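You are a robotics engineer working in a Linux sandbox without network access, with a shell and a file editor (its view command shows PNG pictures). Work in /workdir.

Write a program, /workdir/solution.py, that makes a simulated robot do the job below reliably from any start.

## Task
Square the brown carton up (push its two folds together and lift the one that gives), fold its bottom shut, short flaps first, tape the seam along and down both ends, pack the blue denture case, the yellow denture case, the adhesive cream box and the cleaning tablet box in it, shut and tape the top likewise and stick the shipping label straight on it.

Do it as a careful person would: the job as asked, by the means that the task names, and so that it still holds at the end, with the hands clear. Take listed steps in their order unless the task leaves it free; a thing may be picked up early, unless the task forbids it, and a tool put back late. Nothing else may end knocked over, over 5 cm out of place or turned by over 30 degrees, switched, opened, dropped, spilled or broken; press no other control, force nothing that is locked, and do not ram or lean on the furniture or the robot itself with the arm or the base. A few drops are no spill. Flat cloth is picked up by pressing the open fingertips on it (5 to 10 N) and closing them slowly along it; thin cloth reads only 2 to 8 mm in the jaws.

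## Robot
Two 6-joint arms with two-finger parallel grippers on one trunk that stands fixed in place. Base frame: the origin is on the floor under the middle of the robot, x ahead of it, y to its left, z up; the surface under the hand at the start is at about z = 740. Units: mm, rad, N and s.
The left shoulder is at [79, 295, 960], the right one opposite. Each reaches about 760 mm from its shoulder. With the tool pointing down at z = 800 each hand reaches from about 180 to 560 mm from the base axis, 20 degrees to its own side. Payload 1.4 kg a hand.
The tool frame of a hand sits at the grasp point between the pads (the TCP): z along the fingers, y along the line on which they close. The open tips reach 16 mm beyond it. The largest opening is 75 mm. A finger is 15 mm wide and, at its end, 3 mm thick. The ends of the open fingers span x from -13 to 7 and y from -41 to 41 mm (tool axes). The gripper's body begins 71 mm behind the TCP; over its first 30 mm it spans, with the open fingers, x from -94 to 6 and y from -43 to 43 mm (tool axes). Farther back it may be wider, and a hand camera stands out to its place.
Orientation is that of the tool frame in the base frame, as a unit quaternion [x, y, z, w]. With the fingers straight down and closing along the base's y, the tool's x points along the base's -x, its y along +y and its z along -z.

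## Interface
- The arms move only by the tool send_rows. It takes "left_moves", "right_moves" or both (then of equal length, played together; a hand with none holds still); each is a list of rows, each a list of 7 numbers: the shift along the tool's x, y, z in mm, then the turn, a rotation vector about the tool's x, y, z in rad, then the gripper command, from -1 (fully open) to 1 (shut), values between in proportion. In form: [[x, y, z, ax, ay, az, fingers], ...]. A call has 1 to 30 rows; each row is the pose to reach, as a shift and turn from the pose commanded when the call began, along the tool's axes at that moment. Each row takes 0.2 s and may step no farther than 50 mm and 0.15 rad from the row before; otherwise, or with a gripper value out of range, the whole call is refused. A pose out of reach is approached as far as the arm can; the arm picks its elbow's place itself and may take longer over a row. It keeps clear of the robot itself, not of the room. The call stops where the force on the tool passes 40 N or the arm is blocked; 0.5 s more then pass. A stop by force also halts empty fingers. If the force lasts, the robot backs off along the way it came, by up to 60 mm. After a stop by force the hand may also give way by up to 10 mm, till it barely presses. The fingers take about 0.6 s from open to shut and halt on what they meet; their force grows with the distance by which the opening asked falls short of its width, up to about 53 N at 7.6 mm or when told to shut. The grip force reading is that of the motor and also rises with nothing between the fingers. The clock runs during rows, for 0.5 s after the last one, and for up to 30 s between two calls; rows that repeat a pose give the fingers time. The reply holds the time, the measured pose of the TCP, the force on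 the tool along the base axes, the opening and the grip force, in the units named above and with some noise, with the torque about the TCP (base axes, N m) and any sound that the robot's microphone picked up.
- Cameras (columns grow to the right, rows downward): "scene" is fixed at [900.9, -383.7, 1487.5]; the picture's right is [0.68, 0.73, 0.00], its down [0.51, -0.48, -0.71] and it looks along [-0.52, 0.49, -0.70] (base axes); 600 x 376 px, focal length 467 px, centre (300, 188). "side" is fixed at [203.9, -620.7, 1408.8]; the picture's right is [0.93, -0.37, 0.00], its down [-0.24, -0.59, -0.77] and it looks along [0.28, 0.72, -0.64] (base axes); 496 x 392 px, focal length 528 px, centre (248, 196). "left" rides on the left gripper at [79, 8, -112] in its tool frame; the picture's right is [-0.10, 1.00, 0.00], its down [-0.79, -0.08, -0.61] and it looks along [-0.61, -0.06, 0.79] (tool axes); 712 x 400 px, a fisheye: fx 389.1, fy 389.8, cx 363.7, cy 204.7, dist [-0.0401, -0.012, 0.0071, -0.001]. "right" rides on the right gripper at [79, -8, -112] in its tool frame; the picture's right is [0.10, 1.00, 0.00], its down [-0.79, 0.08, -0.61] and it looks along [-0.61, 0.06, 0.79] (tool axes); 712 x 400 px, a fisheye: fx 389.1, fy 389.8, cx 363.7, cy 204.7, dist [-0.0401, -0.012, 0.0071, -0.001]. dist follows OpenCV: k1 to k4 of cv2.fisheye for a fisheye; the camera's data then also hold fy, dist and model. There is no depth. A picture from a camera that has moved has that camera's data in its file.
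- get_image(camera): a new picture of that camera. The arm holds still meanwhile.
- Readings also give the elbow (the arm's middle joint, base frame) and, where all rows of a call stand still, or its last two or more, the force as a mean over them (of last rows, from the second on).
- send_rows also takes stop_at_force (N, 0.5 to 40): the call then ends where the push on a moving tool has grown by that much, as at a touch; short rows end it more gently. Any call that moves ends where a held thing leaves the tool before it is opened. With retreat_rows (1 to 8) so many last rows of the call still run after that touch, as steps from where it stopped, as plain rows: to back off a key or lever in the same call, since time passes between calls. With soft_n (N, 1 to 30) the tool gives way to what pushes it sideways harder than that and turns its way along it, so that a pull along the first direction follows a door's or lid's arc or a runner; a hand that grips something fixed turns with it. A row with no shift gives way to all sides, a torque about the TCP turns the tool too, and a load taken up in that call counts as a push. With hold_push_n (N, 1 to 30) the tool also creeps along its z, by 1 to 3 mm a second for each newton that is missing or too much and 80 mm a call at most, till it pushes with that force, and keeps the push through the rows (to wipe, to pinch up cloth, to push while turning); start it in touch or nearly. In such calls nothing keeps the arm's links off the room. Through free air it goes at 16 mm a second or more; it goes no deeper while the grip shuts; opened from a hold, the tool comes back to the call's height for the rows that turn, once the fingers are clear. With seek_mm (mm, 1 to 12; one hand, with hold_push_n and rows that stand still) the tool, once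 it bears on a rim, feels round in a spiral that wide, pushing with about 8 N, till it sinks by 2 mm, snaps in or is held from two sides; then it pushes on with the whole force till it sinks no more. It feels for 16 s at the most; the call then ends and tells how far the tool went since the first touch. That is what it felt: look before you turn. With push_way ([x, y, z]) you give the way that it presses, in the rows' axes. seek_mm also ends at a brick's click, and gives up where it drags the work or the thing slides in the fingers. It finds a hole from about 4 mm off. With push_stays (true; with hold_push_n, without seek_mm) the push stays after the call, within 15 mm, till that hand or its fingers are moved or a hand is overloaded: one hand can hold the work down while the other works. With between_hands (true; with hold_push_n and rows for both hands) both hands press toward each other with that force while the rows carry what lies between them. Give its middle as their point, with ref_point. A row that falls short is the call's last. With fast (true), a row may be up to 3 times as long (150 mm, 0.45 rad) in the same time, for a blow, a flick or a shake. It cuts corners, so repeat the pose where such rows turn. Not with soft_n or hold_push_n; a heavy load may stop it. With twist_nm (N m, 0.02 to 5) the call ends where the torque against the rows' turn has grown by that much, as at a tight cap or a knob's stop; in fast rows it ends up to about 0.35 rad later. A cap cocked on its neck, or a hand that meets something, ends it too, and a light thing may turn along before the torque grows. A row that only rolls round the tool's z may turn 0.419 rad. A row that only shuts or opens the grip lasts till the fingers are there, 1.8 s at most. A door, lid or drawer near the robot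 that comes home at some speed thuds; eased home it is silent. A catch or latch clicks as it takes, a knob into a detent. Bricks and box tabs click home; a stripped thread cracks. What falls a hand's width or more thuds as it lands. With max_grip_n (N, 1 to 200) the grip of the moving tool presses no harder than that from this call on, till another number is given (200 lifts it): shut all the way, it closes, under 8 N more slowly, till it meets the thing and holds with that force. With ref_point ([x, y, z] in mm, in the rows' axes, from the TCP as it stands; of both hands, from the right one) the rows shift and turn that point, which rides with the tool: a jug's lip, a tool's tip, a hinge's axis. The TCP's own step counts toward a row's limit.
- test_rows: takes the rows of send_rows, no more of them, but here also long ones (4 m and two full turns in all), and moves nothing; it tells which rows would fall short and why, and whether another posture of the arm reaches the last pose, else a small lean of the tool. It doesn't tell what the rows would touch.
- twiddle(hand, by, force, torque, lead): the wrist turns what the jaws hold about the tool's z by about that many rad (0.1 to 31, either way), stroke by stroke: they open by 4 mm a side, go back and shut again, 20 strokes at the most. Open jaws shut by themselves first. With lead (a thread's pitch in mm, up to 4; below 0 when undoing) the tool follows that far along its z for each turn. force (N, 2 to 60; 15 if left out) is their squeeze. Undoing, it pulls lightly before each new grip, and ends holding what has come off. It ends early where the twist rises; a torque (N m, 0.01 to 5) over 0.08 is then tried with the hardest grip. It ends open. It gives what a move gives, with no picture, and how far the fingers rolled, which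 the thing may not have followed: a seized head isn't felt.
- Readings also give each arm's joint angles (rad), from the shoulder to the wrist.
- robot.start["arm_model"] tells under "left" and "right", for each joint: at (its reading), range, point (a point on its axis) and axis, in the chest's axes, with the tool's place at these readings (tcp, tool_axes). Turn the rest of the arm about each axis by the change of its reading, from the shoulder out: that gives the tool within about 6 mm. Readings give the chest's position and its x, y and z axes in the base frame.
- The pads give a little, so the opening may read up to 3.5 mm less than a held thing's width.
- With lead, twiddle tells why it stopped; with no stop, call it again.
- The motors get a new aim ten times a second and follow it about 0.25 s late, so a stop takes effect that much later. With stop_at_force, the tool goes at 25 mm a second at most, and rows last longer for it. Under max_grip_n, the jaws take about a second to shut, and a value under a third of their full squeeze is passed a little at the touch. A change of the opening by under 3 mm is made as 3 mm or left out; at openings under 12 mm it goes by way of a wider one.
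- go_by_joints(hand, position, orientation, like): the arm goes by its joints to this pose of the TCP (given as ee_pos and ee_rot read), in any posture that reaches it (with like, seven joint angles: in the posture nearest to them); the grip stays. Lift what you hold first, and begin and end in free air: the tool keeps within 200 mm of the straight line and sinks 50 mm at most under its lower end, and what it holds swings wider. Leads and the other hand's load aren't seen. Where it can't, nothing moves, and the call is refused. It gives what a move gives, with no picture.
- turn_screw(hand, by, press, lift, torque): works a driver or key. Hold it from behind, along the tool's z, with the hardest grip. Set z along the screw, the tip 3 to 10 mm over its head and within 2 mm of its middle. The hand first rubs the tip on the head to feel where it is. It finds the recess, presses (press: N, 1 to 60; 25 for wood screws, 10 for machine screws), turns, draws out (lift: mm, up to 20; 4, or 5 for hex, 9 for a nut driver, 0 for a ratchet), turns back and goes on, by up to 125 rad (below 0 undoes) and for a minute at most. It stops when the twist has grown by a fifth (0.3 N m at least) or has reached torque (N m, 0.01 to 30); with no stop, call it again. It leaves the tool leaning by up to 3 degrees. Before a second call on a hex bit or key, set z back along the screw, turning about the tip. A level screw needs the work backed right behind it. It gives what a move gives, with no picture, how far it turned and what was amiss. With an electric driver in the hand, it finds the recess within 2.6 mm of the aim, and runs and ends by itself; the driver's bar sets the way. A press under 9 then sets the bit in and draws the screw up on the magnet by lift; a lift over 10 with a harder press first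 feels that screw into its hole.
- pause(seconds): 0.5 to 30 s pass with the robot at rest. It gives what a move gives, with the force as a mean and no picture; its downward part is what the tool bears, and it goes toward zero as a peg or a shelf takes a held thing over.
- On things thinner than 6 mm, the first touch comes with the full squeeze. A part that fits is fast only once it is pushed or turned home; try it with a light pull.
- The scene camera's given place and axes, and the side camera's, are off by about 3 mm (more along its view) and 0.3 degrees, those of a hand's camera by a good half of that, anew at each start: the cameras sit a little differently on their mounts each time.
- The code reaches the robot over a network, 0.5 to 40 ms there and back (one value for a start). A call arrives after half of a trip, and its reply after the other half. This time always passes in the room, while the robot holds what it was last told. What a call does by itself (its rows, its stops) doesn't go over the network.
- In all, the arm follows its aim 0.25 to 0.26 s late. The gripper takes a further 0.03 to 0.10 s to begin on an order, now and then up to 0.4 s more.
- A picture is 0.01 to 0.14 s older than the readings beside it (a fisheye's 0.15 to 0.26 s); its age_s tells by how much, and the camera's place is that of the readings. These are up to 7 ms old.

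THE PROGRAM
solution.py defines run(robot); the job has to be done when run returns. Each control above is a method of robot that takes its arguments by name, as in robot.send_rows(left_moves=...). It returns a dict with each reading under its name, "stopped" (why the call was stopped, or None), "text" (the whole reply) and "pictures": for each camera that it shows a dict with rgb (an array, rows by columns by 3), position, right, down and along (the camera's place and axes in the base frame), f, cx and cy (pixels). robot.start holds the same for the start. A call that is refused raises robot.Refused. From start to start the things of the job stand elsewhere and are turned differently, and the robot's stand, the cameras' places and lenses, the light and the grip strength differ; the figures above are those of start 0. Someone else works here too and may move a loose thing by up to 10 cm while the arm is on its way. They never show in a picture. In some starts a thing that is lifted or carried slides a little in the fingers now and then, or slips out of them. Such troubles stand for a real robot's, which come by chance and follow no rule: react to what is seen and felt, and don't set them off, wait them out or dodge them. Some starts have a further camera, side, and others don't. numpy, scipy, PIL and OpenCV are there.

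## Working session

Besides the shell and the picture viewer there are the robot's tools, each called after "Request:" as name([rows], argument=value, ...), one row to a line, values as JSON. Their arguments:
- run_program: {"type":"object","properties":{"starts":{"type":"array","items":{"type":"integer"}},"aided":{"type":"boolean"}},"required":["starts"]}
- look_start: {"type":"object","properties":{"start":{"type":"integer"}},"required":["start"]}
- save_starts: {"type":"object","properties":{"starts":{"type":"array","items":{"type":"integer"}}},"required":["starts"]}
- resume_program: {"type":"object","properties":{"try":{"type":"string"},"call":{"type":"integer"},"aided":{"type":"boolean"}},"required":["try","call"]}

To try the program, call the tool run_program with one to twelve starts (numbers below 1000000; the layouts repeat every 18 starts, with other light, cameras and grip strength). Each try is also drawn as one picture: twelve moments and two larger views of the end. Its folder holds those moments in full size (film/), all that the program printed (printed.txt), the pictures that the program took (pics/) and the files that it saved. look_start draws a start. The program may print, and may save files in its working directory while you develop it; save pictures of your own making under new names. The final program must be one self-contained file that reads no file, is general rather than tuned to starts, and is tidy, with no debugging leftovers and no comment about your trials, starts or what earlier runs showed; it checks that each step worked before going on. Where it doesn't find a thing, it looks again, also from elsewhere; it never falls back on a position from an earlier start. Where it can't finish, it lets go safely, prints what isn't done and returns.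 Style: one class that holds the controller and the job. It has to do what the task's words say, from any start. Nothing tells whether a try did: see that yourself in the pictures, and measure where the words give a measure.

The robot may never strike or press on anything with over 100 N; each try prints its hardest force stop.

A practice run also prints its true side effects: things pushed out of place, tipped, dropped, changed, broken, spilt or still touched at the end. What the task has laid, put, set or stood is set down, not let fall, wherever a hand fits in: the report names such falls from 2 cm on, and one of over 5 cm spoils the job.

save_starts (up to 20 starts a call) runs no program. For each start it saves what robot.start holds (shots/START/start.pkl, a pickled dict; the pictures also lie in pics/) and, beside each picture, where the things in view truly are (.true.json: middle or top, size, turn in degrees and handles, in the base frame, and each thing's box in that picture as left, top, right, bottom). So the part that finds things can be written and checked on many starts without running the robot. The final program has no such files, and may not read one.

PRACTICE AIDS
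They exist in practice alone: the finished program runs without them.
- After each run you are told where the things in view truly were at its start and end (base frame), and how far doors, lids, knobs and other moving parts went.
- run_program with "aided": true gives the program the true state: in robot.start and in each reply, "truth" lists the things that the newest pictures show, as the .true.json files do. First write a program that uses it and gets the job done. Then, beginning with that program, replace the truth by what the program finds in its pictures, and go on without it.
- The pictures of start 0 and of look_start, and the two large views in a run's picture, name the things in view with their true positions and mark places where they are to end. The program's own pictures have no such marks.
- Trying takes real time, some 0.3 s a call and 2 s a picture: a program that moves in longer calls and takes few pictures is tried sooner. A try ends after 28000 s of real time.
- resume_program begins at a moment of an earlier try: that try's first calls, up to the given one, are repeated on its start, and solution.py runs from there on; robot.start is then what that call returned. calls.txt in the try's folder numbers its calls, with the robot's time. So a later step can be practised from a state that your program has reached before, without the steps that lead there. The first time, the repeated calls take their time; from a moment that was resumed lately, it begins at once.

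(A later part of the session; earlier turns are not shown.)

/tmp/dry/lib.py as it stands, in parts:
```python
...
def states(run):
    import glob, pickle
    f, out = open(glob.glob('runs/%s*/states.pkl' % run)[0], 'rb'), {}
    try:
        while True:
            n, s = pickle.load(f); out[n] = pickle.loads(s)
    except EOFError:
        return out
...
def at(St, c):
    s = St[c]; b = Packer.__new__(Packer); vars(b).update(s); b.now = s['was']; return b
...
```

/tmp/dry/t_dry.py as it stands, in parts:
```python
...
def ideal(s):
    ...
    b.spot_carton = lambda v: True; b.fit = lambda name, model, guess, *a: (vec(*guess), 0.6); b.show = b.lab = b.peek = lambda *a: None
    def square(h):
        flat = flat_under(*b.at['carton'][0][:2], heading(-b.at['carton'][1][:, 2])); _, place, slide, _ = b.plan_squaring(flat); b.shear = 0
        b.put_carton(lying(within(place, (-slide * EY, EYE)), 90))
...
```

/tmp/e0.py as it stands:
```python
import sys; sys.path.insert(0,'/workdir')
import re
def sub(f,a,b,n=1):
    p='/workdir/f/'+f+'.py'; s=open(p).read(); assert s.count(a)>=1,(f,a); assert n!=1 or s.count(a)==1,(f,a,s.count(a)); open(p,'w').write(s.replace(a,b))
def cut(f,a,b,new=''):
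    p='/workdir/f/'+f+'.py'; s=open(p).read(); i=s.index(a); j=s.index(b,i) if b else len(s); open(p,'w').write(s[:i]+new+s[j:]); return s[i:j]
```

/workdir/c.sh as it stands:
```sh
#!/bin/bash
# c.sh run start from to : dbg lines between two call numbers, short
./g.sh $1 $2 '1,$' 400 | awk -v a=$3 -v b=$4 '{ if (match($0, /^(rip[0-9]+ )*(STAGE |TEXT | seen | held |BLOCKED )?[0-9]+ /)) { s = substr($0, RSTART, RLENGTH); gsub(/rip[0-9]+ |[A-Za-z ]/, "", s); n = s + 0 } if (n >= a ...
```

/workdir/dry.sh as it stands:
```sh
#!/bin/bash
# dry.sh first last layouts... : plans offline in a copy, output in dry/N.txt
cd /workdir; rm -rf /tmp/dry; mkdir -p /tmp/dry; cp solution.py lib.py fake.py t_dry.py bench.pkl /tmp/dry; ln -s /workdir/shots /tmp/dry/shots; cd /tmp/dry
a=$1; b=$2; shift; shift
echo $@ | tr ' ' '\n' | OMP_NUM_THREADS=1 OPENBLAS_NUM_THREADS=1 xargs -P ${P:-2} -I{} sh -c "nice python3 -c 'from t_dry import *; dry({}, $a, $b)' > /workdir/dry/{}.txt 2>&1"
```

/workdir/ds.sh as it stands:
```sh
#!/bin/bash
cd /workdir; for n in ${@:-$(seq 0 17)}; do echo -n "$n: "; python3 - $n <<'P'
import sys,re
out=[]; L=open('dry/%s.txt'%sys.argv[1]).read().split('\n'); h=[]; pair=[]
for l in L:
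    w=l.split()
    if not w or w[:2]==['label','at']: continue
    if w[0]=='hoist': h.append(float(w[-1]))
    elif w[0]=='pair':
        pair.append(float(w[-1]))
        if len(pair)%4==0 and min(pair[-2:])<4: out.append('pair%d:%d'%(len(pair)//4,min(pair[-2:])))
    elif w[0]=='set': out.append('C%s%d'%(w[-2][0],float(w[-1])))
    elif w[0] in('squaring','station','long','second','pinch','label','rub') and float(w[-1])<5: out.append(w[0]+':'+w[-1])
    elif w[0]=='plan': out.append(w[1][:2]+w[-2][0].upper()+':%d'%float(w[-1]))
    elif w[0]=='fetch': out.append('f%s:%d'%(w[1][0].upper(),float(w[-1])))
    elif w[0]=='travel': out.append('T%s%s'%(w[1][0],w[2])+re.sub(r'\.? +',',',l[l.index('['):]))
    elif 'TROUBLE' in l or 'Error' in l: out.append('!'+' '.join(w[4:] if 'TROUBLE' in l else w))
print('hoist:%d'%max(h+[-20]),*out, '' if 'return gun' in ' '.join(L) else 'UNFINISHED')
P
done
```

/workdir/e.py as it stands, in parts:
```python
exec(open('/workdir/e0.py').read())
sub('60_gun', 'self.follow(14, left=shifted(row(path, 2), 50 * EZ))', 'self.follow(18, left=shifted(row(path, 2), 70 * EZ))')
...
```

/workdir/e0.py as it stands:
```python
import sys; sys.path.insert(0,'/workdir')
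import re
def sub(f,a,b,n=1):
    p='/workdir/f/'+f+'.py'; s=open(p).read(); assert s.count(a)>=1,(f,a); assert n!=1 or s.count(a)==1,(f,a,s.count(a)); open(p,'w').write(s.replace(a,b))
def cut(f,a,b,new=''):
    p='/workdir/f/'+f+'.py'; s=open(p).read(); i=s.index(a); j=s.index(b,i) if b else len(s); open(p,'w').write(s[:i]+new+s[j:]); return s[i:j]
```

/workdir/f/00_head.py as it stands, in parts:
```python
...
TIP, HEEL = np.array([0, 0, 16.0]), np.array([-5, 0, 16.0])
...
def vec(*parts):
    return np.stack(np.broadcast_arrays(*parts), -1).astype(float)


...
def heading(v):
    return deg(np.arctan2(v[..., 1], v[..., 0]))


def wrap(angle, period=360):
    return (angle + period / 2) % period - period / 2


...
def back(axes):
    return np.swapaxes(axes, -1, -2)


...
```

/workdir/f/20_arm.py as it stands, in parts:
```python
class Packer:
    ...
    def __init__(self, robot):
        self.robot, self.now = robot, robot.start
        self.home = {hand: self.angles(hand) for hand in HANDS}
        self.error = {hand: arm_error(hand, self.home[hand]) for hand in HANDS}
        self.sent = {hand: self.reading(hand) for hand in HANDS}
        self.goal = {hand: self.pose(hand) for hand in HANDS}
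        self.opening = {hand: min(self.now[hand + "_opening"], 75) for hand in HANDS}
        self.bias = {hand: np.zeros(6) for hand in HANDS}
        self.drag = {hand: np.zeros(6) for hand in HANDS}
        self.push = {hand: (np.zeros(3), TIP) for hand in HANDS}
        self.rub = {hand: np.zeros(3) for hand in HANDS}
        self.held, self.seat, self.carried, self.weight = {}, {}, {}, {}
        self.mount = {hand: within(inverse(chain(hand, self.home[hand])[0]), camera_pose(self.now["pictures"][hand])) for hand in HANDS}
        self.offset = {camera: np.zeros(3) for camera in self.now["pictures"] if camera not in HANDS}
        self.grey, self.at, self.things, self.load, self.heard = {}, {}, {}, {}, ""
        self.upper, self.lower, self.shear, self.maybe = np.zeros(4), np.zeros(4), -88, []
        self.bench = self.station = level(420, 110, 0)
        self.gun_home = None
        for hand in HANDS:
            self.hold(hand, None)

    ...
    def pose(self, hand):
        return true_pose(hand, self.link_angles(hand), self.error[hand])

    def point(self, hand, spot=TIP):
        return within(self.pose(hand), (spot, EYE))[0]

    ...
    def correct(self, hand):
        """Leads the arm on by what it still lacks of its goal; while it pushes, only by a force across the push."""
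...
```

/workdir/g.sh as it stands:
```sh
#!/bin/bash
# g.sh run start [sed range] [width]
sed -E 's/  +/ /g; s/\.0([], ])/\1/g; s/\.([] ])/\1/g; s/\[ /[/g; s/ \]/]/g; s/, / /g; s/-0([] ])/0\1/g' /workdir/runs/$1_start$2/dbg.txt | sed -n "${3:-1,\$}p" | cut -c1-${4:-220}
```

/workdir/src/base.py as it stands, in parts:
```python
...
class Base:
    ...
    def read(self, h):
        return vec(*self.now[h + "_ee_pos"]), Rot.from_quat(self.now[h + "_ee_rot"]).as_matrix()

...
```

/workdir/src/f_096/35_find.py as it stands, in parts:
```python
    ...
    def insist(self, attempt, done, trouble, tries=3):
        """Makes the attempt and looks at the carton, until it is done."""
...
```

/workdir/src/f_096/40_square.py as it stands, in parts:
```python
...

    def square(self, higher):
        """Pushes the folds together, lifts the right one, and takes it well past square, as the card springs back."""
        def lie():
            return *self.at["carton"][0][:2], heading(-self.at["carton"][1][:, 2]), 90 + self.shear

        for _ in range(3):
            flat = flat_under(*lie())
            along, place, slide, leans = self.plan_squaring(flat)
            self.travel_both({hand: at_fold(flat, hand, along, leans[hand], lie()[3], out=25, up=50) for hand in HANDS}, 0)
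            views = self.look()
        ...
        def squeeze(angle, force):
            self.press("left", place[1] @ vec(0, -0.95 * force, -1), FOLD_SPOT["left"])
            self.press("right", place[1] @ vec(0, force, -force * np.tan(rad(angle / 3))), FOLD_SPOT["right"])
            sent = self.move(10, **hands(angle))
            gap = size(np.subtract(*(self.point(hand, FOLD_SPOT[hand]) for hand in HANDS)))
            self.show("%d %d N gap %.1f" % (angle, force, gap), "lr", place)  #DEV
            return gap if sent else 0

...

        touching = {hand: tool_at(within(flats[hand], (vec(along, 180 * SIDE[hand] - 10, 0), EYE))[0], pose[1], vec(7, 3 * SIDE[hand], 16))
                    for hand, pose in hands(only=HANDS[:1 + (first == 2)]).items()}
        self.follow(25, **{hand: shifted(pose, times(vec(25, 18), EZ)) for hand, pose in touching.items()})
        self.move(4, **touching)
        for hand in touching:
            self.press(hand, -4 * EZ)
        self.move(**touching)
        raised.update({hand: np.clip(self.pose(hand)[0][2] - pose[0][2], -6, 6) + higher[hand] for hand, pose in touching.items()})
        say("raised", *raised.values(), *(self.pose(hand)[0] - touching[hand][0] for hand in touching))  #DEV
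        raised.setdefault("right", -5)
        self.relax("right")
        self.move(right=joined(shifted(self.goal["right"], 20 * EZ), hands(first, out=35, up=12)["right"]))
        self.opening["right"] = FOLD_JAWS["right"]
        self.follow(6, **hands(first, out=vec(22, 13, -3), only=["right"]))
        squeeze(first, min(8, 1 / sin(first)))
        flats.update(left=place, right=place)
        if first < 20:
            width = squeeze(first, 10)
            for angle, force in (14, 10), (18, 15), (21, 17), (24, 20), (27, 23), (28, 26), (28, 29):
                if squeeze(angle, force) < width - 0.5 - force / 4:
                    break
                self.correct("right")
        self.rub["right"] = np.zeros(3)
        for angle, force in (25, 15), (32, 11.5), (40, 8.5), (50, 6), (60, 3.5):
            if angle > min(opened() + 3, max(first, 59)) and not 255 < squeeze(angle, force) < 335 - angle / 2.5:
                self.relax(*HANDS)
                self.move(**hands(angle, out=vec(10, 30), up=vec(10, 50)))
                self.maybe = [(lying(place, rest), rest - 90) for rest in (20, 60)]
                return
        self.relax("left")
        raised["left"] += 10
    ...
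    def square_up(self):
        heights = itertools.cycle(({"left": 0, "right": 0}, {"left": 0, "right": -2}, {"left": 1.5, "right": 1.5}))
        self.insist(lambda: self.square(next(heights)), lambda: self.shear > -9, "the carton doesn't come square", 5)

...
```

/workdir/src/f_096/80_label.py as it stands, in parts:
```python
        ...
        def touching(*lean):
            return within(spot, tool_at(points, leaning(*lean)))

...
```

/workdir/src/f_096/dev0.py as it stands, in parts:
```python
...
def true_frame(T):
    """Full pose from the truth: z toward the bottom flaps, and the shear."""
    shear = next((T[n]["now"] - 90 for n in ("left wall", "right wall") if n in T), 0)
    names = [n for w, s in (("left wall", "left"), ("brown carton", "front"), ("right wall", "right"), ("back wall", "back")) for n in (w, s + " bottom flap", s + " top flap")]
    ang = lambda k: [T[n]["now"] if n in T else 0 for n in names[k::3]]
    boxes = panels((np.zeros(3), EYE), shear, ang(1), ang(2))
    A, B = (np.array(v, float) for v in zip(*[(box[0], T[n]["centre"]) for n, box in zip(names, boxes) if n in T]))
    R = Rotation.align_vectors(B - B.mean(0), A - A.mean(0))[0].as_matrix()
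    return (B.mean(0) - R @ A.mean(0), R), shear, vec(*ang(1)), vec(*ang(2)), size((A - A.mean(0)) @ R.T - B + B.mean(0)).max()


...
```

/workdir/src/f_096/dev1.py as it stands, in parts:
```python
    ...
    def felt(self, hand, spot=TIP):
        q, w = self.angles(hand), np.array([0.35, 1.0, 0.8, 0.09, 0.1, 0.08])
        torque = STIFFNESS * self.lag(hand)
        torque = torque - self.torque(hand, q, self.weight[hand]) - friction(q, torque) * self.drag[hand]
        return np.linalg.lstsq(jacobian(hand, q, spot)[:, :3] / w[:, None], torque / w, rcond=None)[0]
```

```bash
cd /workdir && ./c.sh 096 145 320 442 150; ./c.sh 096 148 342 405 150;  ./c.sh 096 159 343 375 150; ./c.sh 096 156 345 375 150
```

```text
322 down bbf=82 Fbf=85 [411 6 900] -161 t91 |r [14 25 56] e [-1 5 7] 2 F [1 -3 -7]
324 hold bbf=84 [412 4 900] -161 t91 |r [14 20 49] e [-1 4 3] 1 F [0 -1 -11]
 seen 330 carton q90 [411 4 857] 19 err [0 -5 2] [-1 0 1] shear -0.7 +0 flaps [90 90 90 84] [0 0 0 9]
STAGE 330 513s take gun
 seen 333 gun q94 [-1 -3.2 0]
338 at gun bbf=84 btf=14 [315 -302 88] t91 |l [-44 -16 -22] e [0 1 1] 0 F [0 0 0]
STAGE 343 529s tape
 held 351 8.5 q58 -4.4 true x -1.5 roller 5.8
 seen 351 carton q91 [411 4 857] 18 err [1 -6 2] [-1 0 0] shear -0.7 +0 flaps [90 90 90 84] [0 -1 0 9]
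352 tape bbf=84 btf=14 [1 -66 -2] t91 |l [-136 -2 68] e [-1 -2 -2] 0 F [0 1 1]
355 tape bbf=84 btf=14 [1 -66 -2] t91 |l [-121 -1 13] e [1 -1 1] 0 F [0 2 1]
356 tape bbf=84 btf=14 [1 -66 -2] t91 |l [-112 3 8] e [-1 3 -4] 0 F [0 2 1]
r 357 tape bbf=84 btf=14 [1 -66 -2] t91 |l [-109 1 8] e [1 1 -4] 0 F [4 3 2]
r 360 tape bbf=84 btf=14 [1 -66 -2] t91 |l [-108 -1 42] e [2 -1 0] 0 F [4 0 0]
361 tape bbf=84 btf=14 [-2 -66 -2] t91 |l [-113 -2 44] e [-2 -2 2] 1 F [0 1 0]
362 tape bbf=84 btf=14 [-2 -66 -2] t91 |l [-114 1 46] e [4 1 -2] 1 F [0 0 -1]
364 tape bbf=84 btf=14 [-2 -66 -2] t91 |l [-113 0 72] e [-1 0 -1] 0 F [0 0 0]
366 tape bbf=84 btf=14 [-2 -66 -2] t91 |l [-86 0 71] e [0 0 -2] 0 F [0 1 0]
367 tape bbf=84 btf=14 [-2 -66 -2] t91 |l [-83 -1 68] e [1 -1 4] 1 F [0 0 -1]
r 368 tape btf=14 [-2 -66 -2] t91 |l [-87 2 61] e [-3 2 -2] 1 F [0 1 -5]
r 373 tape btf=14 [-2 -66 -2] t91 |l [-41 1 60] e [-1 1 -3] 0 F [1 0 -5]
TEXT 394 heard: snap
397 tape btf=2 [406 21 901] -161 |l [87 1 63] e [1 1 0] 1 F [1 0 -6]
398 tape btf=2 [406 21 901] -161 |l [81 2 67] e [-5 2 3] 2 F [0 0 -1]
 seen 406 carton q88 [405 21 858] 19 err [-1 -6 1] [0 0 -1] shear -0.7 +0 flaps [90 90 90 90] [0 0 0 5]
407 tape btf=1 [406 21 901] -161 |l [98 -1 68] e [1 -1 -3] 1 F [0 0 0]
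409 tape btf=1 [406 21 901] -161 |l [120 1 67] e [-1 1 3] 0 F [0 0 -1]
410 tape btf=1 [406 21 901] -161 |l [120 2 40] e [-1 2 0] 1 F [-1 0 -1]
411 tape btf=1 [406 21 901] -161 |l [112 2 30] e [1 2 -8] 1 F [-1 0 -1]
r 412 tape btf=1 [406 21 901] -161 |l [110 1 35] e [0 1 -3] 0 F [-5 0 -1]
415 tape btf=1 [406 21 901] -161 |l [109 -1 22] e [-1 -1 10] 0 F [-5 0 -2]
r TEXT 419 heard: snap
423 tape btf=1 [406 21 901] -161 |l [113 -1 12] e [1 -1 0] 0 F [-4 0 -1]
TAPED rr / rr / S / r / rS
 seen 442 carton q93 [403 17 858] 18 err [-1 -4 1] [0 0 0] shear -0.7 +1 flaps [90 90 90 90] [-10 2 0 2]
STAGE 442 636s hold
STAGE 342 535s tape
 held 350 1 q58 0.4 true x -1.2 roller -1.4
 seen 350 carton q86 [426 38 858] 19 err [-5 3 1] [0 0 1] shear 0 -2 flaps [90 90 90 85] [0 0 -11 7]
351 tape bbf=84 [425 38 901] -161 |l [-133 -1 69] e [2 -1 -1] 1 F [0 1 0]
354 tape bbf=84 [425 38 901] -161 |l [-124 1 12] e [-2 1 0] 0 F [0 0 0]
355 tape bbf=84 [425 38 901] -161 |l [-112 0 9] e [-1 0 -3] 0 F [0 0 0]
356 tape bbf=84 [425 38 901] -161 |l [-107 -1 12] e [3 -1 0] 1 F [4 0 -1]
r 359 tape bbf=84 [426 37 901] -161 |l [-107 -1 40] e [3 -1 -2] 0 F [4 1 0]
360 tape bbf=84 [426 37 901] -161 |l [-113 -2 43] e [-2 -2 1] 1 F [0 2 1]
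361 tape bbf=84 [426 37 901] -161 |l [-116 3 44] e [2 3 -4] 1 F [0 1 0]
363 tape bbf=84 [426 37 901] -161 |l [-112 0 74] e [0 0 1] 0 F [0 0 0]
365 tape bbf=84 [426 37 901] -161 |l [-84 -1 72] e [2 -1 -1] 0 F [0 1 0]
366 tape bbf=84 [426 37 901] -161 |l [-82 -2 70] e [2 -2 6] 1 F [0 0 -1]
r 367 tape [426 37 901] -161 |l [-84 2 62] e [0 2 -1] 0 F [0 0 -6]
r r 372 tape [426 37 901] -161 |l [-39 1 61] e [1 1 -2] 0 F [0 -1 -6]
 held 380 -0.7 q57 -0.2 true x -0.7 roller 1.8
 seen 380 carton q82 [426 37 858] 19 err [-5 0 1] [0 0 0] shear 0 -2 flaps [90 90 90 90] [0 -1 -11 2]
381 tape [426 37 901] -161 |l [-135 2 68] e [0 2 -2] 0 F [0 0 -1]
TEXT 383 heard: snap
384 tape [426 37 901] -161 |l [-122 0 13] e [0 0 1] 0 F [0 0 -1]
385 tape [426 37 901] -161 |l [-109 3 9] e [2 3 -3] 0 F [0 -2 -3]
r 386 tape [428 36 901] -161 |l [-105 0 12] e [5 0 0] 1 F [4 -3 -4]
r 389 tape [428 36 901] -161 |l [-104 1 42] e [6 1 0] 1 F [4 -3 -3]
390 tape [428 36 901] -161 |l [-113 0 42] e [-2 0 0] 1 F [0 0 -1]
391 tape [428 36 901] -161 |l [-114 1 46] e [4 1 -2] 1 F [0 0 0]
393 tape [428 36 901] -161 |l [-112 -1 72] e [0 -1 -1] 0 F [-1 3 2]
395 tape [428 36 901] -161 |l [-86 0 72] e [0 0 -1] 0 F [-1 3 1]
396 tape [428 36 901] -161 |l [-82 -2 69] e [2 -2 5] 1 F [0 2 1]
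r 397 tape [428 35 901] -161 |l [-85 1 63] e [-1 1 0] 1 F [0 1 -4]
r r 402 tape [428 35 901] -161 |l [-41 1 62] e [-1 1 -1] 0 F [0 0 -5]
STAGE 343 513s tape
 held 351 0.4 q59 1.4 true x 1.7 roller 12.5
 seen 351 carton q84 [340 -8 857] 23 err [2 -7 2] [-1 0 0] shear -1.1 +2 flaps [90 90 90 86] [0 0 0 4]
352 tape bbf=85 btf=12 lw=88 [-1 -64 -2] t91 |l [-136 -1 72] e [-1 -1 2] 1 F [0 0 -1]
355 tape bbf=85 btf=12 lw=88 [-1 -64 -2] t91 |l [-121 1 12] e [1 1 0] 0 F [0 -2 -2]
356 tape bbf=85 btf=12 lw=88 [-1 -64 -2] t91 |l [-112 1 10] e [-1 1 -2] 0 F [0 -1 -1]
r 357 tape bbf=85 btf=12 lw=88 [-1 -64 -2] t91 |l [-110 1 10] e [0 1 -2] 0 F [4 1 0]
360 tape bbf=85 btf=12 lw=88 [-1 -64 -2] t91 |l [-109 0 41] e [1 0 -1] 0 F [4 -4 -3]
361 tape bbf=85 btf=12 lw=88 [-2 -64 -2] t91 |l [-114 0 41] e [-3 0 -1] 0 F [0 -4 -3]
362 tape bbf=85 btf=12 lw=88 [-2 -64 -2] t91 |l [-116 0 49] e [2 0 1] 0 F [0 -4 -3]
364 tape bbf=85 btf=12 lw=88 [-2 -64 -2] t91 |l [-110 -1 72] e [2 -1 -1] 0 F [0 0 -1]
366 tape bbf=85 btf=12 lw=88 [-2 -64 -2] t91 |l [-88 4 71] e [-2 4 -2] 1 F [0 -2 -2]
367 tape bbf=85 btf=12 lw=88 [-2 -64 -2] t91 |l [-85 -5 71] e [-1 -5 7] 1 F [0 -1 -2]
r 368 tape btf=13 lw=88 [-1 -65 -2] t91 |l [-89 -3 66] e [-5 -3 3] 1 F [1 -1 -6]
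r 373 tape btf=13 lw=88 [-2 -66 -2] t91 |l [-40 -1 66] e [0 -1 3] 1 F [1 1 -6]
TEXT 374 heard: snap
STAGE 345 541s tape
 held 353 3.6 q72 -3.8 true x -0.6 roller 2.5
 seen 353 carton q89 [348 199 858] 24 err [1 1 1] [0 0 0] shear -0.5 -2 flaps [90 90 90 86] [0 6 0 5]
354 tape bbf=85 [348 199 901] -156 |l [-139 2 66] e [-4 2 -4] 1 F [1 5 8]
357 tape bbf=85 [348 199 901] -156 |l [-121 -1 11] e [1 -1 -1] 0 F [0 5 6]
358 tape bbf=85 [348 199 901] -156 |l [-117 0 11] e [-6 0 -1] 1 F [1 7 8]
r 359 tape bbf=85 [366 198 901] -158 |l [-99 -1 13] e [11 -1 1] 2 F [4 4 5]
362 tape bbf=85 [366 198 901] -158 |l [-98 2 43] e [12 2 1] 3 F [3 -1 2]
swing 7
363 tape bbf=85 [366 198 901] -158 |l [-114 2 43] e [-3 2 1] 0 F [0 3 5]
364 tape bbf=85 [366 198 901] -158 |l [-115 0 46] e [3 0 -2] 1 F [0 2 3]
366 tape bbf=85 [366 198 901] -158 |l [-109 -2 74] e [3 -2 1] 1 F [0 4 5]
368 tape bbf=85 [366 198 901] -158 |l [-85 0 74] e [1 0 1] 0 F [0 5 5]
369 tape bbf=85 [366 198 901] -158 |l [-82 0 68] e [2 0 4] 1 F [-1 7 8]
TEXT 370 heard: snap rip
370 tape [366 198 901] -158 |l [-79 1 64] e [5 1 1] 1 F [-1 4 0]
r r 375 tape [366 198 901] -158 |l [-44 -1 64] e [-4 -1 1] 1 F [0 3 -4]
```

```bash
cd /workdir && cat > t_lo.py <<'E'
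from t_dry import *
run=sys.argv[1]; St=states(run); ref=St[int(sys.argv[2])]['at']['carton']
for c in range(int(sys.argv[2]),int(sys.argv[3])):
    b=at(St,c); T={t['name'].replace('brown carton ',''):t for t in St[c]['was'].get('truth') or []}
    print(c,*[(n[:6]+str(((vec(*T[n]['centre'])-ref[0])@ref[1]).round())+'%d'%wrap(T[n]['yaw']-heading(ref[1][:,0]),90)) for n in ('back wall','right wall') if n in T],
      'l',((b.point('left',b.push['left'][1])-ref[0])@ref[1]).round(),(b.felt('left',b.push['left'][1])@ref[1]).round(),'r',((b.point('right',HEEL)-ref[0])@ref[1]).round(),(b.felt('right',HEEL)@ref[1]).round(),(b.rub['right']@ref[1]).round())
E
python3 t_lo.py 096_start145 371 388; cat runs/096_start145/calls.txt | sed -n 372,380p
```

```text
372 562.7 s send_rows
373 563.4 s send_rows
374 566.1 s send_rows
375 566.9 s send_rows
376 567.6 s send_rows
377 568.3 s send_rows
378 569.0 s send_rows
379 569.8 s send_rows
380 570.5 s send_rowsTraceback (most recent call last):
  File "/workdir/t_lo.py", line 5, in <module>
    print(c,*[(n[:6]+str(((vec(*T[n]['centre'])-ref[0])@ref[1]).round())+'%d'%wrap(T[n]['yaw']-heading(ref[1][:,0]),90)) for n in ('back wall','right wall') if n in T],
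                                                                                   ~~~~^^^^^^^
KeyError: 'yaw'
```

```bash
cd /workdir && sed -i "s/+'%d'%wrap(T\[n\]\['yaw'\]-heading(ref\[1\]\[:,0\]),90))/)/; s/('back wall','right wall')/('back wall','right wall','left wall','brown carton')/" t_lo.py; python3 t_lo.py 096_start145 371 384; python3 t_lo.py 096_start144 368 374;  python3 t_lo.py 096_start152 369 375
```

```text
371 back w[ -2. -66.  -2.] right [-98.   5.  -1.] left w[96.  6. -1.] brown [-1. 77.  0.] l [-61.   1.  61.] [ 1. -1. -6.] r [12. 32. 49.] [ -0.  -3. -11.] [ 0. -2.  0.]
372 back w[ -2. -66.  -2.] right [-98.   5.  -1.] left w[96.  6. -1.] brown [-1. 77.  0.] l [-48.   1.  61.] [ 1. -1. -6.] r [12. 32. 49.] [ -0.  -3. -11.] [ 0. -2.  0.]
373 back w[ -2. -66.  -2.] right [-98.   5.  -1.] left w[96.  6. -1.] brown [-1. 77.  0.] l [-41.   1.  60.] [ 1.  0. -5.] r [12. 32. 49.] [ -0.  -3. -11.] [ 0. -2.  0.]
374 back w[ -1. -65.  -2.] right [-98.   6.  -1.] left w[96.  7. -1.] brown [ 0. 79.  0.] l [-41.   0.  61.] [ 1.  0. -6.] r [ 11. -61. 100.] [-0.  0.  1.] [0. 0. 0.]
375 back w[ -1. -50.   0.] right [-98.  21.   0.] left w[96. 22.  0.] brown [ 0. 94.  0.] l [-36.  -1.  63.] [ 1. -1. -7.] r [ 10. -61. 101.] [-0.  0.  1.] [0. 0. 0.]
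376 back w[ -1. -50.   0.] right [-98.  21.   0.] left w[96. 22.  0.] brown [ 0. 94.  0.] l [-29.  -2.  62.] [ 1. -0. -7.] r [ 10. -61. 101.] [-0.  0.  1.] [0. 0. 0.]
377 back w[ -1. -50.   0.] right [-98.  21.   0.] left w[96. 22.  0.] brown [ 0. 94.  0.] l [-22.  -3.  63.] [ 1. -0. -8.] r [ 10. -61. 101.] [-0.  0.  1.] [0. 0. 0.]
378 back w[ -1. -50.   0.] right [-98.  21.   0.] left w[96. 22.  0.] brown [ 0. 94.  0.] l [-21.  -3.  63.] [ 1.  0. -8.] r [ 10. -61. 101.] [-0.  0.  1.] [0. 0. 0.]
379 back w[ -1. -50.   0.] right [-98.  21.   0.] left w[96. 22.  0.] brown [ 0. 94.  0.] l [-12.  -3.  63.] [ 1. -0. -9.] r [ 10. -61. 101.] [-0.  0.  1.] [0. 0. 0.]
380 back w[ -1. -50.   0.] right [-98.  21.   0.] left w[96. 22.  0.] brown [ 0. 94.  0.] l [-10.  -2.  63.] [ 1.  0. -9.] r [ 10. -61. 101.] [-0.  0.  1.] [0. 0. 0.]
381 back w[ -1. -50.   0.] right [-98.  21.   0.] left w[96. 22.  0.] brown [ 0. 94.  0.] l [-3. -1. 62.] [ 1. -0. -9.] r [ 10. -61. 101.] [-0.  0.  1.] [0. 0. 0.]
382 back w[ -1. -50.   0.] right [-98.  21.   0.] left w[96. 22.  0.] brown [ 0. 94.  0.] l [-3. -1. 62.] [  1.   0. -10.] r [ 10. -61. 101.] [-0.  0.  1.] [0. 0. 0.]
383 back w[ -1. -50.   0.] right [-98.  21.   0.] left w[96. 22.  0.] brown [ 0. 94.  0.] l [ 6.  0. 63.] [  1.  -1. -10.] r [ 10. -61. 101.] [-0.  0.  1.] [0. 0. 0.]
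368 back w[ -2. -76.  -4.] right [-98.  -2.  -2.] left w[96. -6. -2.] brown [ 1. 68.  0.] l [-51.  -0.  63.] [ 0. -1. -7.] r [15. 26. 51.] [ -1.  -2. -12.] [-1. -3.  0.]
369 back w[ -2. -76.  -4.] right [-98.  -2.  -2.] left w[96. -6. -2.] brown [ 1. 68.  0.] l [-39.   0.  63.] [ 0. -1. -7.] r [15. 26. 51.] [ -1.  -2. -12.] [-1. -3.  0.]
370 back w[ -3. -75.  -4.] right [-98.  -2.  -2.] left w[95. -6. -2.] brown [-0. 68.  0.] l [-39.  -0.  64.] [ 0. -1. -7.] r [ 13. -67. 107.] [-0.  0.  0.] [0. 0. 0.]
371 back w[ -3. -74.  -4.] right [-98.  -1.  -2.] left w[96. -5. -2.] brown [ 0. 69.  0.] l [-34.   2.  64.] [ 0. -3. -9.] r [ 14. -68. 106.] [ 0.  1. -0.] [0. 0. 0.]
372 back w[ -3. -74.  -4.] right [-97.  -1.  -2.] left w[96. -5. -2.] brown [ 0. 69.  0.] l [-30.   0.  64.] [ 0. -3. -9.] r [ 14. -68. 106.] [ 0.  1. -0.] [0. 0. 0.]
373 back w[ -3. -75.  -4.] right [-98.  -2.  -2.] left w[95. -6. -2.] brown [-0. 68.  0.] l [-25.  -1.  64.] [ 0. -3. -9.] r [ 14. -68. 106.] [ 0.  1. -0.] [0. 0. 0.]
369 back w[ -4. -70.  -2.] right [-100.    1.   -1.] left w[93.  1. -1.] brown [-2. 73.  0.] l [-48.   1.  62.] [ 1. -2. -8.] r [15. 23. 51.] [ -1.  -2. -12.] [-1. -2.  0.]
370 back w[ -4. -70.  -2.] right [-100.    1.   -1.] left w[93.  1. -1.] brown [-2. 73.  0.] l [-41.   1.  62.] [ 1. -2. -8.] r [15. 23. 51.] [ -1.  -2. -12.] [-1. -2.  0.]
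371 back w[ -5. -70.  -2.] right [-100.    2.   -1.] left w[94.  2. -1.] brown [-1. 74.  0.] l [-41.   1.  62.] [ 1. -2. -8.] r [ 15. -69. 105.] [-0. -0.  0.] [0. 0. 0.]
372 back w[ -4. -69.  -2.] right [-100.    2.   -1.] left w[94.  3. -1.] brown [-2. 74.  0.] l [-34.   1.  62.] [ 1. -3. -9.] r [ 16. -69. 105.] [-0. -0.  0.] [0. 0. 0.]
373 back w[ -4. -70.  -2.] right [-100.    1.   -1.] left w[94.  2. -1.] brown [-2. 73.  0.] l [-30.  -0.  63.] [  1.  -4. -10.] r [ 16. -69. 105.] [-0. -0.  0.] [0. 0. 0.]
374 back w[ -4. -70.  -2.] right [-100.    1.   -1.] left w[93.  1. -1.] brown [-2. 73.  0.] l [-25.  -2.  63.] [ 1. -3. -9.] r [ 16. -69. 105.] [-0. -0.  0.] [0. 0. 0.]
```

```bash
cd /workdir && cat > e1.py <<'E'
exec(open('/workdir/e0.py').read())
sub('40_square','''    def square(self, higher):
        """Pushes the folds together, lifts the right one, and takes it well past square, as the card springs back."""''','''    def square(self):
        """Pushes the folds together, lifts the right one, and takes it well past square, as the card springs back.
        If that fold doesn't give, it is taken higher the next time, and if it slips off, lower."""''')
sub('40_square','''np.clip(self.pose(hand)[0][2] - pose[0][2], -6, 6) + higher[hand] for hand, pose in touching.items()})
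''','''np.clip(self.pose(hand)[0][2] - pose[0][2], -1, 3) for hand, pose in touching.items()})
''')
sub('40_square','''        raised.setdefault("right", -5)
''','''        raised["right"] = raised["right"] + self.higher if first == 2 else -5
''')
sub('40_square','''                if squeeze(angle, force) < width - 0.5 - force / 4:
                    break
                self.correct("right")
''','''                gap = squeeze(angle, force)
                if gap < max(width - 0.3 - force / 4.3, 310):
                    break
                self.correct("right")
            self.higher += 1.5 if force > 20 else -1.5 * (gap < 300)
''')
sub('40_square','''        heights = itertools.cycle(({"left": 0, "right": 0}, {"left": 0, "right": -2}, {"left": 1.5, "right": 1.5}))
        self.insist(lambda: self.square(next(heights)),''','''        self.insist(self.square,''')
sub('20_arm','''        self.gun_home = None
''','''        self.gun_home, self.higher = None, 1
''')
E
python3 e1.py; sed -i 's/def square(h):/def square():/' t_dry.py; ./r.sh 0 11; time ./dry.sh 1 11 12 3; ./ds.sh 12 3
```

```text
12: hoist:-7 squaring:-24.0 Cl0 clL:12 yeL:11 blL:11 adR:10 Cl25 Tl0[13,-7,-7.] 
3: hoist:9 squaring:4.2 Cr20 blL:11 yeL:10 clL:-53 Cl25 clL:-37 fL:-7 clR:12 adR:5 Cl25 
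real	1m19.554s
user	2m25.470s
sys	0m5.280s
```

Request:
run_program(starts=[192,210,149,150,154,155,158,160,161,164,165,175], aided=true)

```text
start 192: the program ran to its end; ended at 1627 s after 1161 calls; force stops 0; side effects: none; picture: runs/097_start192/film.png
truly, at the start (base frame, mm): brown carton middle [288.0, 381.0, 742.0], turned -59.0 degrees; blue denture case middle [419.0, 524.0, 758.0], turned -60.0 degrees; brown carton inside top [252.0, 359.0, 813.0], turned -59.0 degrees; yellow denture case middle [497.0, 419.0, 758.0], turned -50.0 degrees; adhesive cream box middle [444.0, 98.0, 752.0], turned -81.0 degrees; cleaning tablet box middle [572.0, 327.0, 757.0], turned 71.0 degrees; shipping label middle [563.0, 124.0, 815.0], turned -70.0 degrees; red tape gun middle [197.0, 561.0, 769.0], turned 45.0 degrees; brown carton left wall middle [275.0, 402.0, 748.0], turned to 2.0 degrees (shut 90.0, open 0.0); brown carton left bottom flap middle [206.0, 361.0, 748.0], turned to 0.0 degrees (shut 90.0, open 0.0); brown carton left top flap middle [343.0, 444.0, 748.0], turned to 0.0 degrees (shut 90.0, open 0.0); brown carton front bottom flap middle [216.0, 337.0, 742.0], turned to 0.0 degrees (shut 90.0, open 0.0); brown carton front top flap middle [359.0, 424.0, 742.0], turned to 0.0 degrees (shut 90.0, open 0.0); door lever middle [-189.0, 413.0, 1021.0], turned to -0.0 degrees (shut 0.0, open 40.0); brown carton back wall middle [360.0, 261.0, 751.0], turned to 178.0 degrees (shut 90.0, open 0.0); brown carton back bottom flap middle [289.0, 218.0, 751.0], turned to 0.0 degrees (shut 90.0, open 0.0)
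truly, at the end (base frame, mm): brown carton middle [370.0, 210.0, 790.0], turned 15.0 degrees; cleaning tablet box middle [348.0, 164.0, 764.0], turned -162.0 degrees; shipping label middle [385.0, 137.0, 840.0], turned -77.0 degrees; red tape gun middle [199.0, 566.0, 769.0], turned 47.0 degrees; brown carton front top flap middle [378.0, 176.0, 838.0], turned to 90.2 degrees (shut 90.0, open 0.0); brown carton left top flap middle [329.0, 126.0, 834.0], turned to 89.9 degrees (shut 90.0, open 0.0); brown carton left wall middle [294.0, 116.0, 790.0], turned to 89.7 degrees (shut 90.0, open 0.0); brown carton back top flap middle [397.0, 106.0, 838.0], turned to 90.0 degrees (shut 90.0, open 0.0); brown carton right top flap middle [447.0, 156.0, 834.0], turned to 89.9 degrees (shut 90.0, open 0.0); brown carton back wall middle [406.0, 71.0, 790.0], turned to 90.3 degrees (shut 90.0, open 0.0); brown carton right wall middle [482.0, 165.0, 790.0], turned to 89.7 degrees (shut 90.0, open 0.0); door lever middle [-189.0, 413.0, 1021.0], turned to -0.0 degrees (shut 0.0, open 40.0); carton leaflet middle [592.0, 571.0, 873.0], turned -48.0 degrees
truly, parts that move: brown carton left wall turns from 90 (shut) to 0 (open) degrees: 2 at the start, 2 to 135 on the way, 89.7 at the end; brown carton left bottom flap turns from 90 (shut) to 0 (open) degrees: 0 at the start, 0 to 124.2 on the way, 89.7 at the end; brown carton left top flap turns from 90 (shut) to 0 (open) degrees: 0 at the start, 0 to 131.6 on the way, 89.9 at the end; brown carton front bottom flap turns from 90 (shut) to 0 (open) degrees: 0 at the start, -41.2 to 90.3 on the way, 90.2 at the end; brown carton front top flap turns from 90 (shut) to 0 (open) degrees: 0 at the start, -40.6 to 90.4 on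 the way, 90.2 at the end; door lever turns from 0 (shut) to 40 (open) degrees: -0 at the start, -0 to -0 on the way, -0 at the end; brown carton back wall turns from 90 (shut) to 0 (open) degrees: 178 at the start, 45 to 178 on the way, 90.3 at the end; brown carton back bottom flap turns from 90 (shut) to 0 (open) degrees: 0 at the start, -40.5 to 89.4 on the way, 89.3 at the end

start 210: the program ran to its end; ended at 1657 s after 1205 calls; force stops 0; side effects: none; picture: runs/097_start210/film.png
truly, at the start (base frame, mm): blue denture case middle [419.0, 524.0, 758.0], turned -60.0 degrees; brown carton inside top [252.0, 359.0, 813.0], turned -59.0 degrees; yellow denture case middle [497.0, 419.0, 758.0], turned -50.0 degrees; adhesive cream box middle [444.0, 98.0, 752.0], turned -81.0 degrees; cleaning tablet box middle [572.0, 327.0, 757.0], turned 71.0 degrees; shipping label middle [563.0, 124.0, 815.0], turned -70.0 degrees; brown carton left wall middle [275.0, 402.0, 748.0], turned to 2.0 degrees (shut 90.0, open 0.0); brown carton left top flap middle [343.0, 444.0, 748.0], turned to 0.0 degrees (shut 90.0, open 0.0); brown carton front top flap middle [359.0, 424.0, 742.0], turned to 0.0 degrees (shut 90.0, open 0.0); brown carton left bottom flap middle [206.0, 361.0, 748.0], turned to 0.0 degrees (shut 90.0, open 0.0); brown carton front bottom flap middle [216.0, 337.0, 742.0], turned to 0.0 degrees (shut 90.0, open 0.0); red tape gun middle [197.0, 561.0, 769.0], turned 45.0 degrees; brown carton back wall middle [360.0, 261.0, 751.0], turned to 178.0 degrees (shut 90.0, open 0.0); brown carton back top flap middle [432.0, 305.0, 751.0], turned to 0.0 degrees (shut 90.0, open 0.0); brown carton back bottom flap middle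 [289.0, 218.0, 751.0], turned to 0.0 degrees (shut 90.0, open 0.0); brown carton right wall middle [374.0, 240.0, 744.0], turned to 2.0 degrees (shut 90.0, open 0.0)
truly, at the end (base frame, mm): brown carton middle [387.0, 251.0, 790.0], turned 17.0 degrees; shipping label middle [403.0, 182.0, 840.0], turned -72.0 degrees; red tape gun middle [194.0, 565.0, 769.0], turned 46.0 degrees; brown carton left top flap middle [349.0, 164.0, 834.0], turned to 89.9 degrees (shut 90.0, open 0.0); brown carton front top flap middle [397.0, 217.0, 838.0], turned to 90.2 degrees (shut 90.0, open 0.0); brown carton left wall middle [315.0, 154.0, 790.0], turned to 89.9 degrees (shut 90.0, open 0.0); brown carton back top flap middle [419.0, 147.0, 838.0], turned to 89.7 degrees (shut 90.0, open 0.0); brown carton right top flap middle [466.0, 200.0, 834.0], turned to 89.9 degrees (shut 90.0, open 0.0); brown carton back wall middle [429.0, 113.0, 790.0], turned to 90.1 degrees (shut 90.0, open 0.0); brown carton right wall middle [501.0, 210.0, 790.0], turned to 89.9 degrees (shut 90.0, open 0.0); door lever middle [-189.0, 413.0, 1021.0], turned to -0.0 degrees (shut 0.0, open 40.0); carton leaflet middle [592.0, 571.0, 873.0], turned -48.0 degrees
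truly, parts that move: brown carton left wall turns from 90 (shut) to 0 (open) degrees: 2 at the start, 2 to 135 on the way, 89.9 at the end; brown carton left top flap turns from 90 (shut) to 0 (open) degrees: 0 at the start, 0 to 127.1 on the way, 89.9 at the end; brown carton front top flap turns from 90 (shut) to 0 (open) degrees: 0 at the start, -39.8 to 90.3 on the way, 90.2 at the end; brown carton left bottom flap turns from 90 (shut) to 0 (open) degrees: 0 at the start, 0 to 125.5 on the way, 89.7 at the end; brown carton front bottom flap turns from 90 (shut) to 0 (open) degrees: 0 at the start, -41.4 to 90.3 on the way, 90 at the end; brown carton back wall turns from 90 (shut) to 0 (open) degrees: 178 at the start, 45 to 178 on the way, 90.1 at the end; brown carton back top flap turns from 90 (shut) to 0 (open) degrees: 0 at the start, -40.6 to 89.7 on the way, 89.7 at the end; brown carton back bottom flap turns from 90 (shut) to 0 (open) degrees: 0 at the start, -44.8 to 90 on the way, 90 at the end

start 149: the program ran to its end; ended at 1442 s after 1088 calls; force stops 0; side effects: none; picture: runs/097_start149/film.png
truly, at the start (base frame, mm): blue denture case middle [568.0, 219.0, 758.0], turned -82.0 degrees; brown carton inside top [348.0, 178.0, 813.0], turned -86.0 degrees; yellow denture case middle [569.0, 84.0, 758.0], turned 11.0 degrees; adhesive cream box middle [366.0, -171.0, 752.0], turned 144.0 degrees; cleaning tablet box middle [573.0, -31.0, 757.0], turned -102.0 degrees; shipping label middle [530.0, -160.0, 815.0], turned -86.0 degrees; brown carton left wall middle [388.0, 206.0, 748.0], turned to 2.0 degrees (shut 90.0, open 0.0); brown carton left bottom flap middle [308.0, 200.0, 748.0], turned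 to 0.0 degrees (shut 90.0, open 0.0); brown carton front bottom flap middle [306.0, 175.0, 742.0], turned to 0.0 degrees (shut 90.0, open 0.0); brown carton left top flap middle [468.0, 211.0, 748.0], turned to 0.0 degrees (shut 90.0, open 0.0); brown carton front top flap middle [474.0, 187.0, 742.0], turned to 0.0 degrees (shut 90.0, open 0.0); red tape gun middle [418.0, 395.0, 769.0], turned 9.0 degrees; brown carton back wall middle [400.0, 41.0, 751.0], turned to 178.0 degrees (shut 90.0, open 0.0); brown carton back bottom flap middle [316.0, 35.0, 751.0], turned to 0.0 degrees (shut 90.0, open 0.0); brown carton back top flap middle [484.0, 47.0, 751.0], turned to 0.0 degrees (shut 90.0, open 0.0); brown carton right wall middle [402.0, 16.0, 744.0], turned to 2.0 degrees (shut 90.0, open 0.0)
truly, at the end (base frame, mm): brown carton middle [367.0, 103.0, 790.0], turned 28.0 degrees; shipping label middle [403.0, 44.0, 840.0], turned -63.0 degrees; brown carton front top flap middle [384.0, 71.0, 838.0], turned to 90.3 degrees (shut 90.0, open 0.0); red tape gun middle [413.0, 396.0, 769.0], turned 9.0 degrees; brown carton right top flap middle [455.0, 67.0, 834.0], turned to 90.0 degrees (shut 90.0, open 0.0); brown carton left top flap middle [347.0, 11.0, 834.0], turned to 90.0 degrees (shut 90.0, open 0.0); brown carton right wall middle [487.0, 84.0, 790.0], turned to 89.6 degrees (shut 90.0, open 0.0); brown carton back top flap middle [418.0, 7.0, 838.0], turned to 90.3 degrees (shut 90.0, open 0.0); brown carton left wall middle [315.0, -6.0, 790.0], turned to 89.6 degrees (shut 90.0, open 0.0); brown carton back wall middle [434.0, -25.0, 790.0], turned to 90.4 degrees (shut 90.0, open 0.0); door lever middle [9.0, 511.0, 1021.0], turned to -0.0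 degrees (shut 0.0, open 40.0); carton leaflet middle [718.0, 204.0, 873.0], turned -86.0 degrees
truly, parts that move: brown carton left wall turns from 90 (shut) to 0 (open) degrees: 2 at the start, 2 to 135 on the way, 89.6 at the end; brown carton left bottom flap turns from 90 (shut) to 0 (open) degrees: 0 at the start, 0 to 123.1 on the way, 89.7 at the end; brown carton front bottom flap turns from 90 (shut) to 0 (open) degrees: 0 at the start, -40.6 to 90.3 on the way, 90.1 at the end; brown carton left top flap turns from 90 (shut) to 0 (open) degrees: 0 at the start, 0 to 126.8 on the way, 90 at the end; brown carton front top flap turns from 90 (shut) to 0 (open) degrees: 0 at the start, -40.2 to 90.3 on the way, 90.3 at the end; brown carton back wall turns from 90 (shut) to 0 (open) degrees: 178 at the start, 45 to 178 on the way, 90.4 at the end; brown carton back bottom flap turns from 90 (shut) to 0 (open) degrees: 0 at the start, -40.2 to 90.3 on the way, 90 at the end; brown carton back top flap turns from 90 (shut) to 0 (open) degrees: 0 at the start, -40 to 90.4 on the way, 90.3 at the end

start 150: the program ran to its end; ended at 1380 s after 1014 calls; force stops 0; side effects: none; picture: runs/097_start150/film.png
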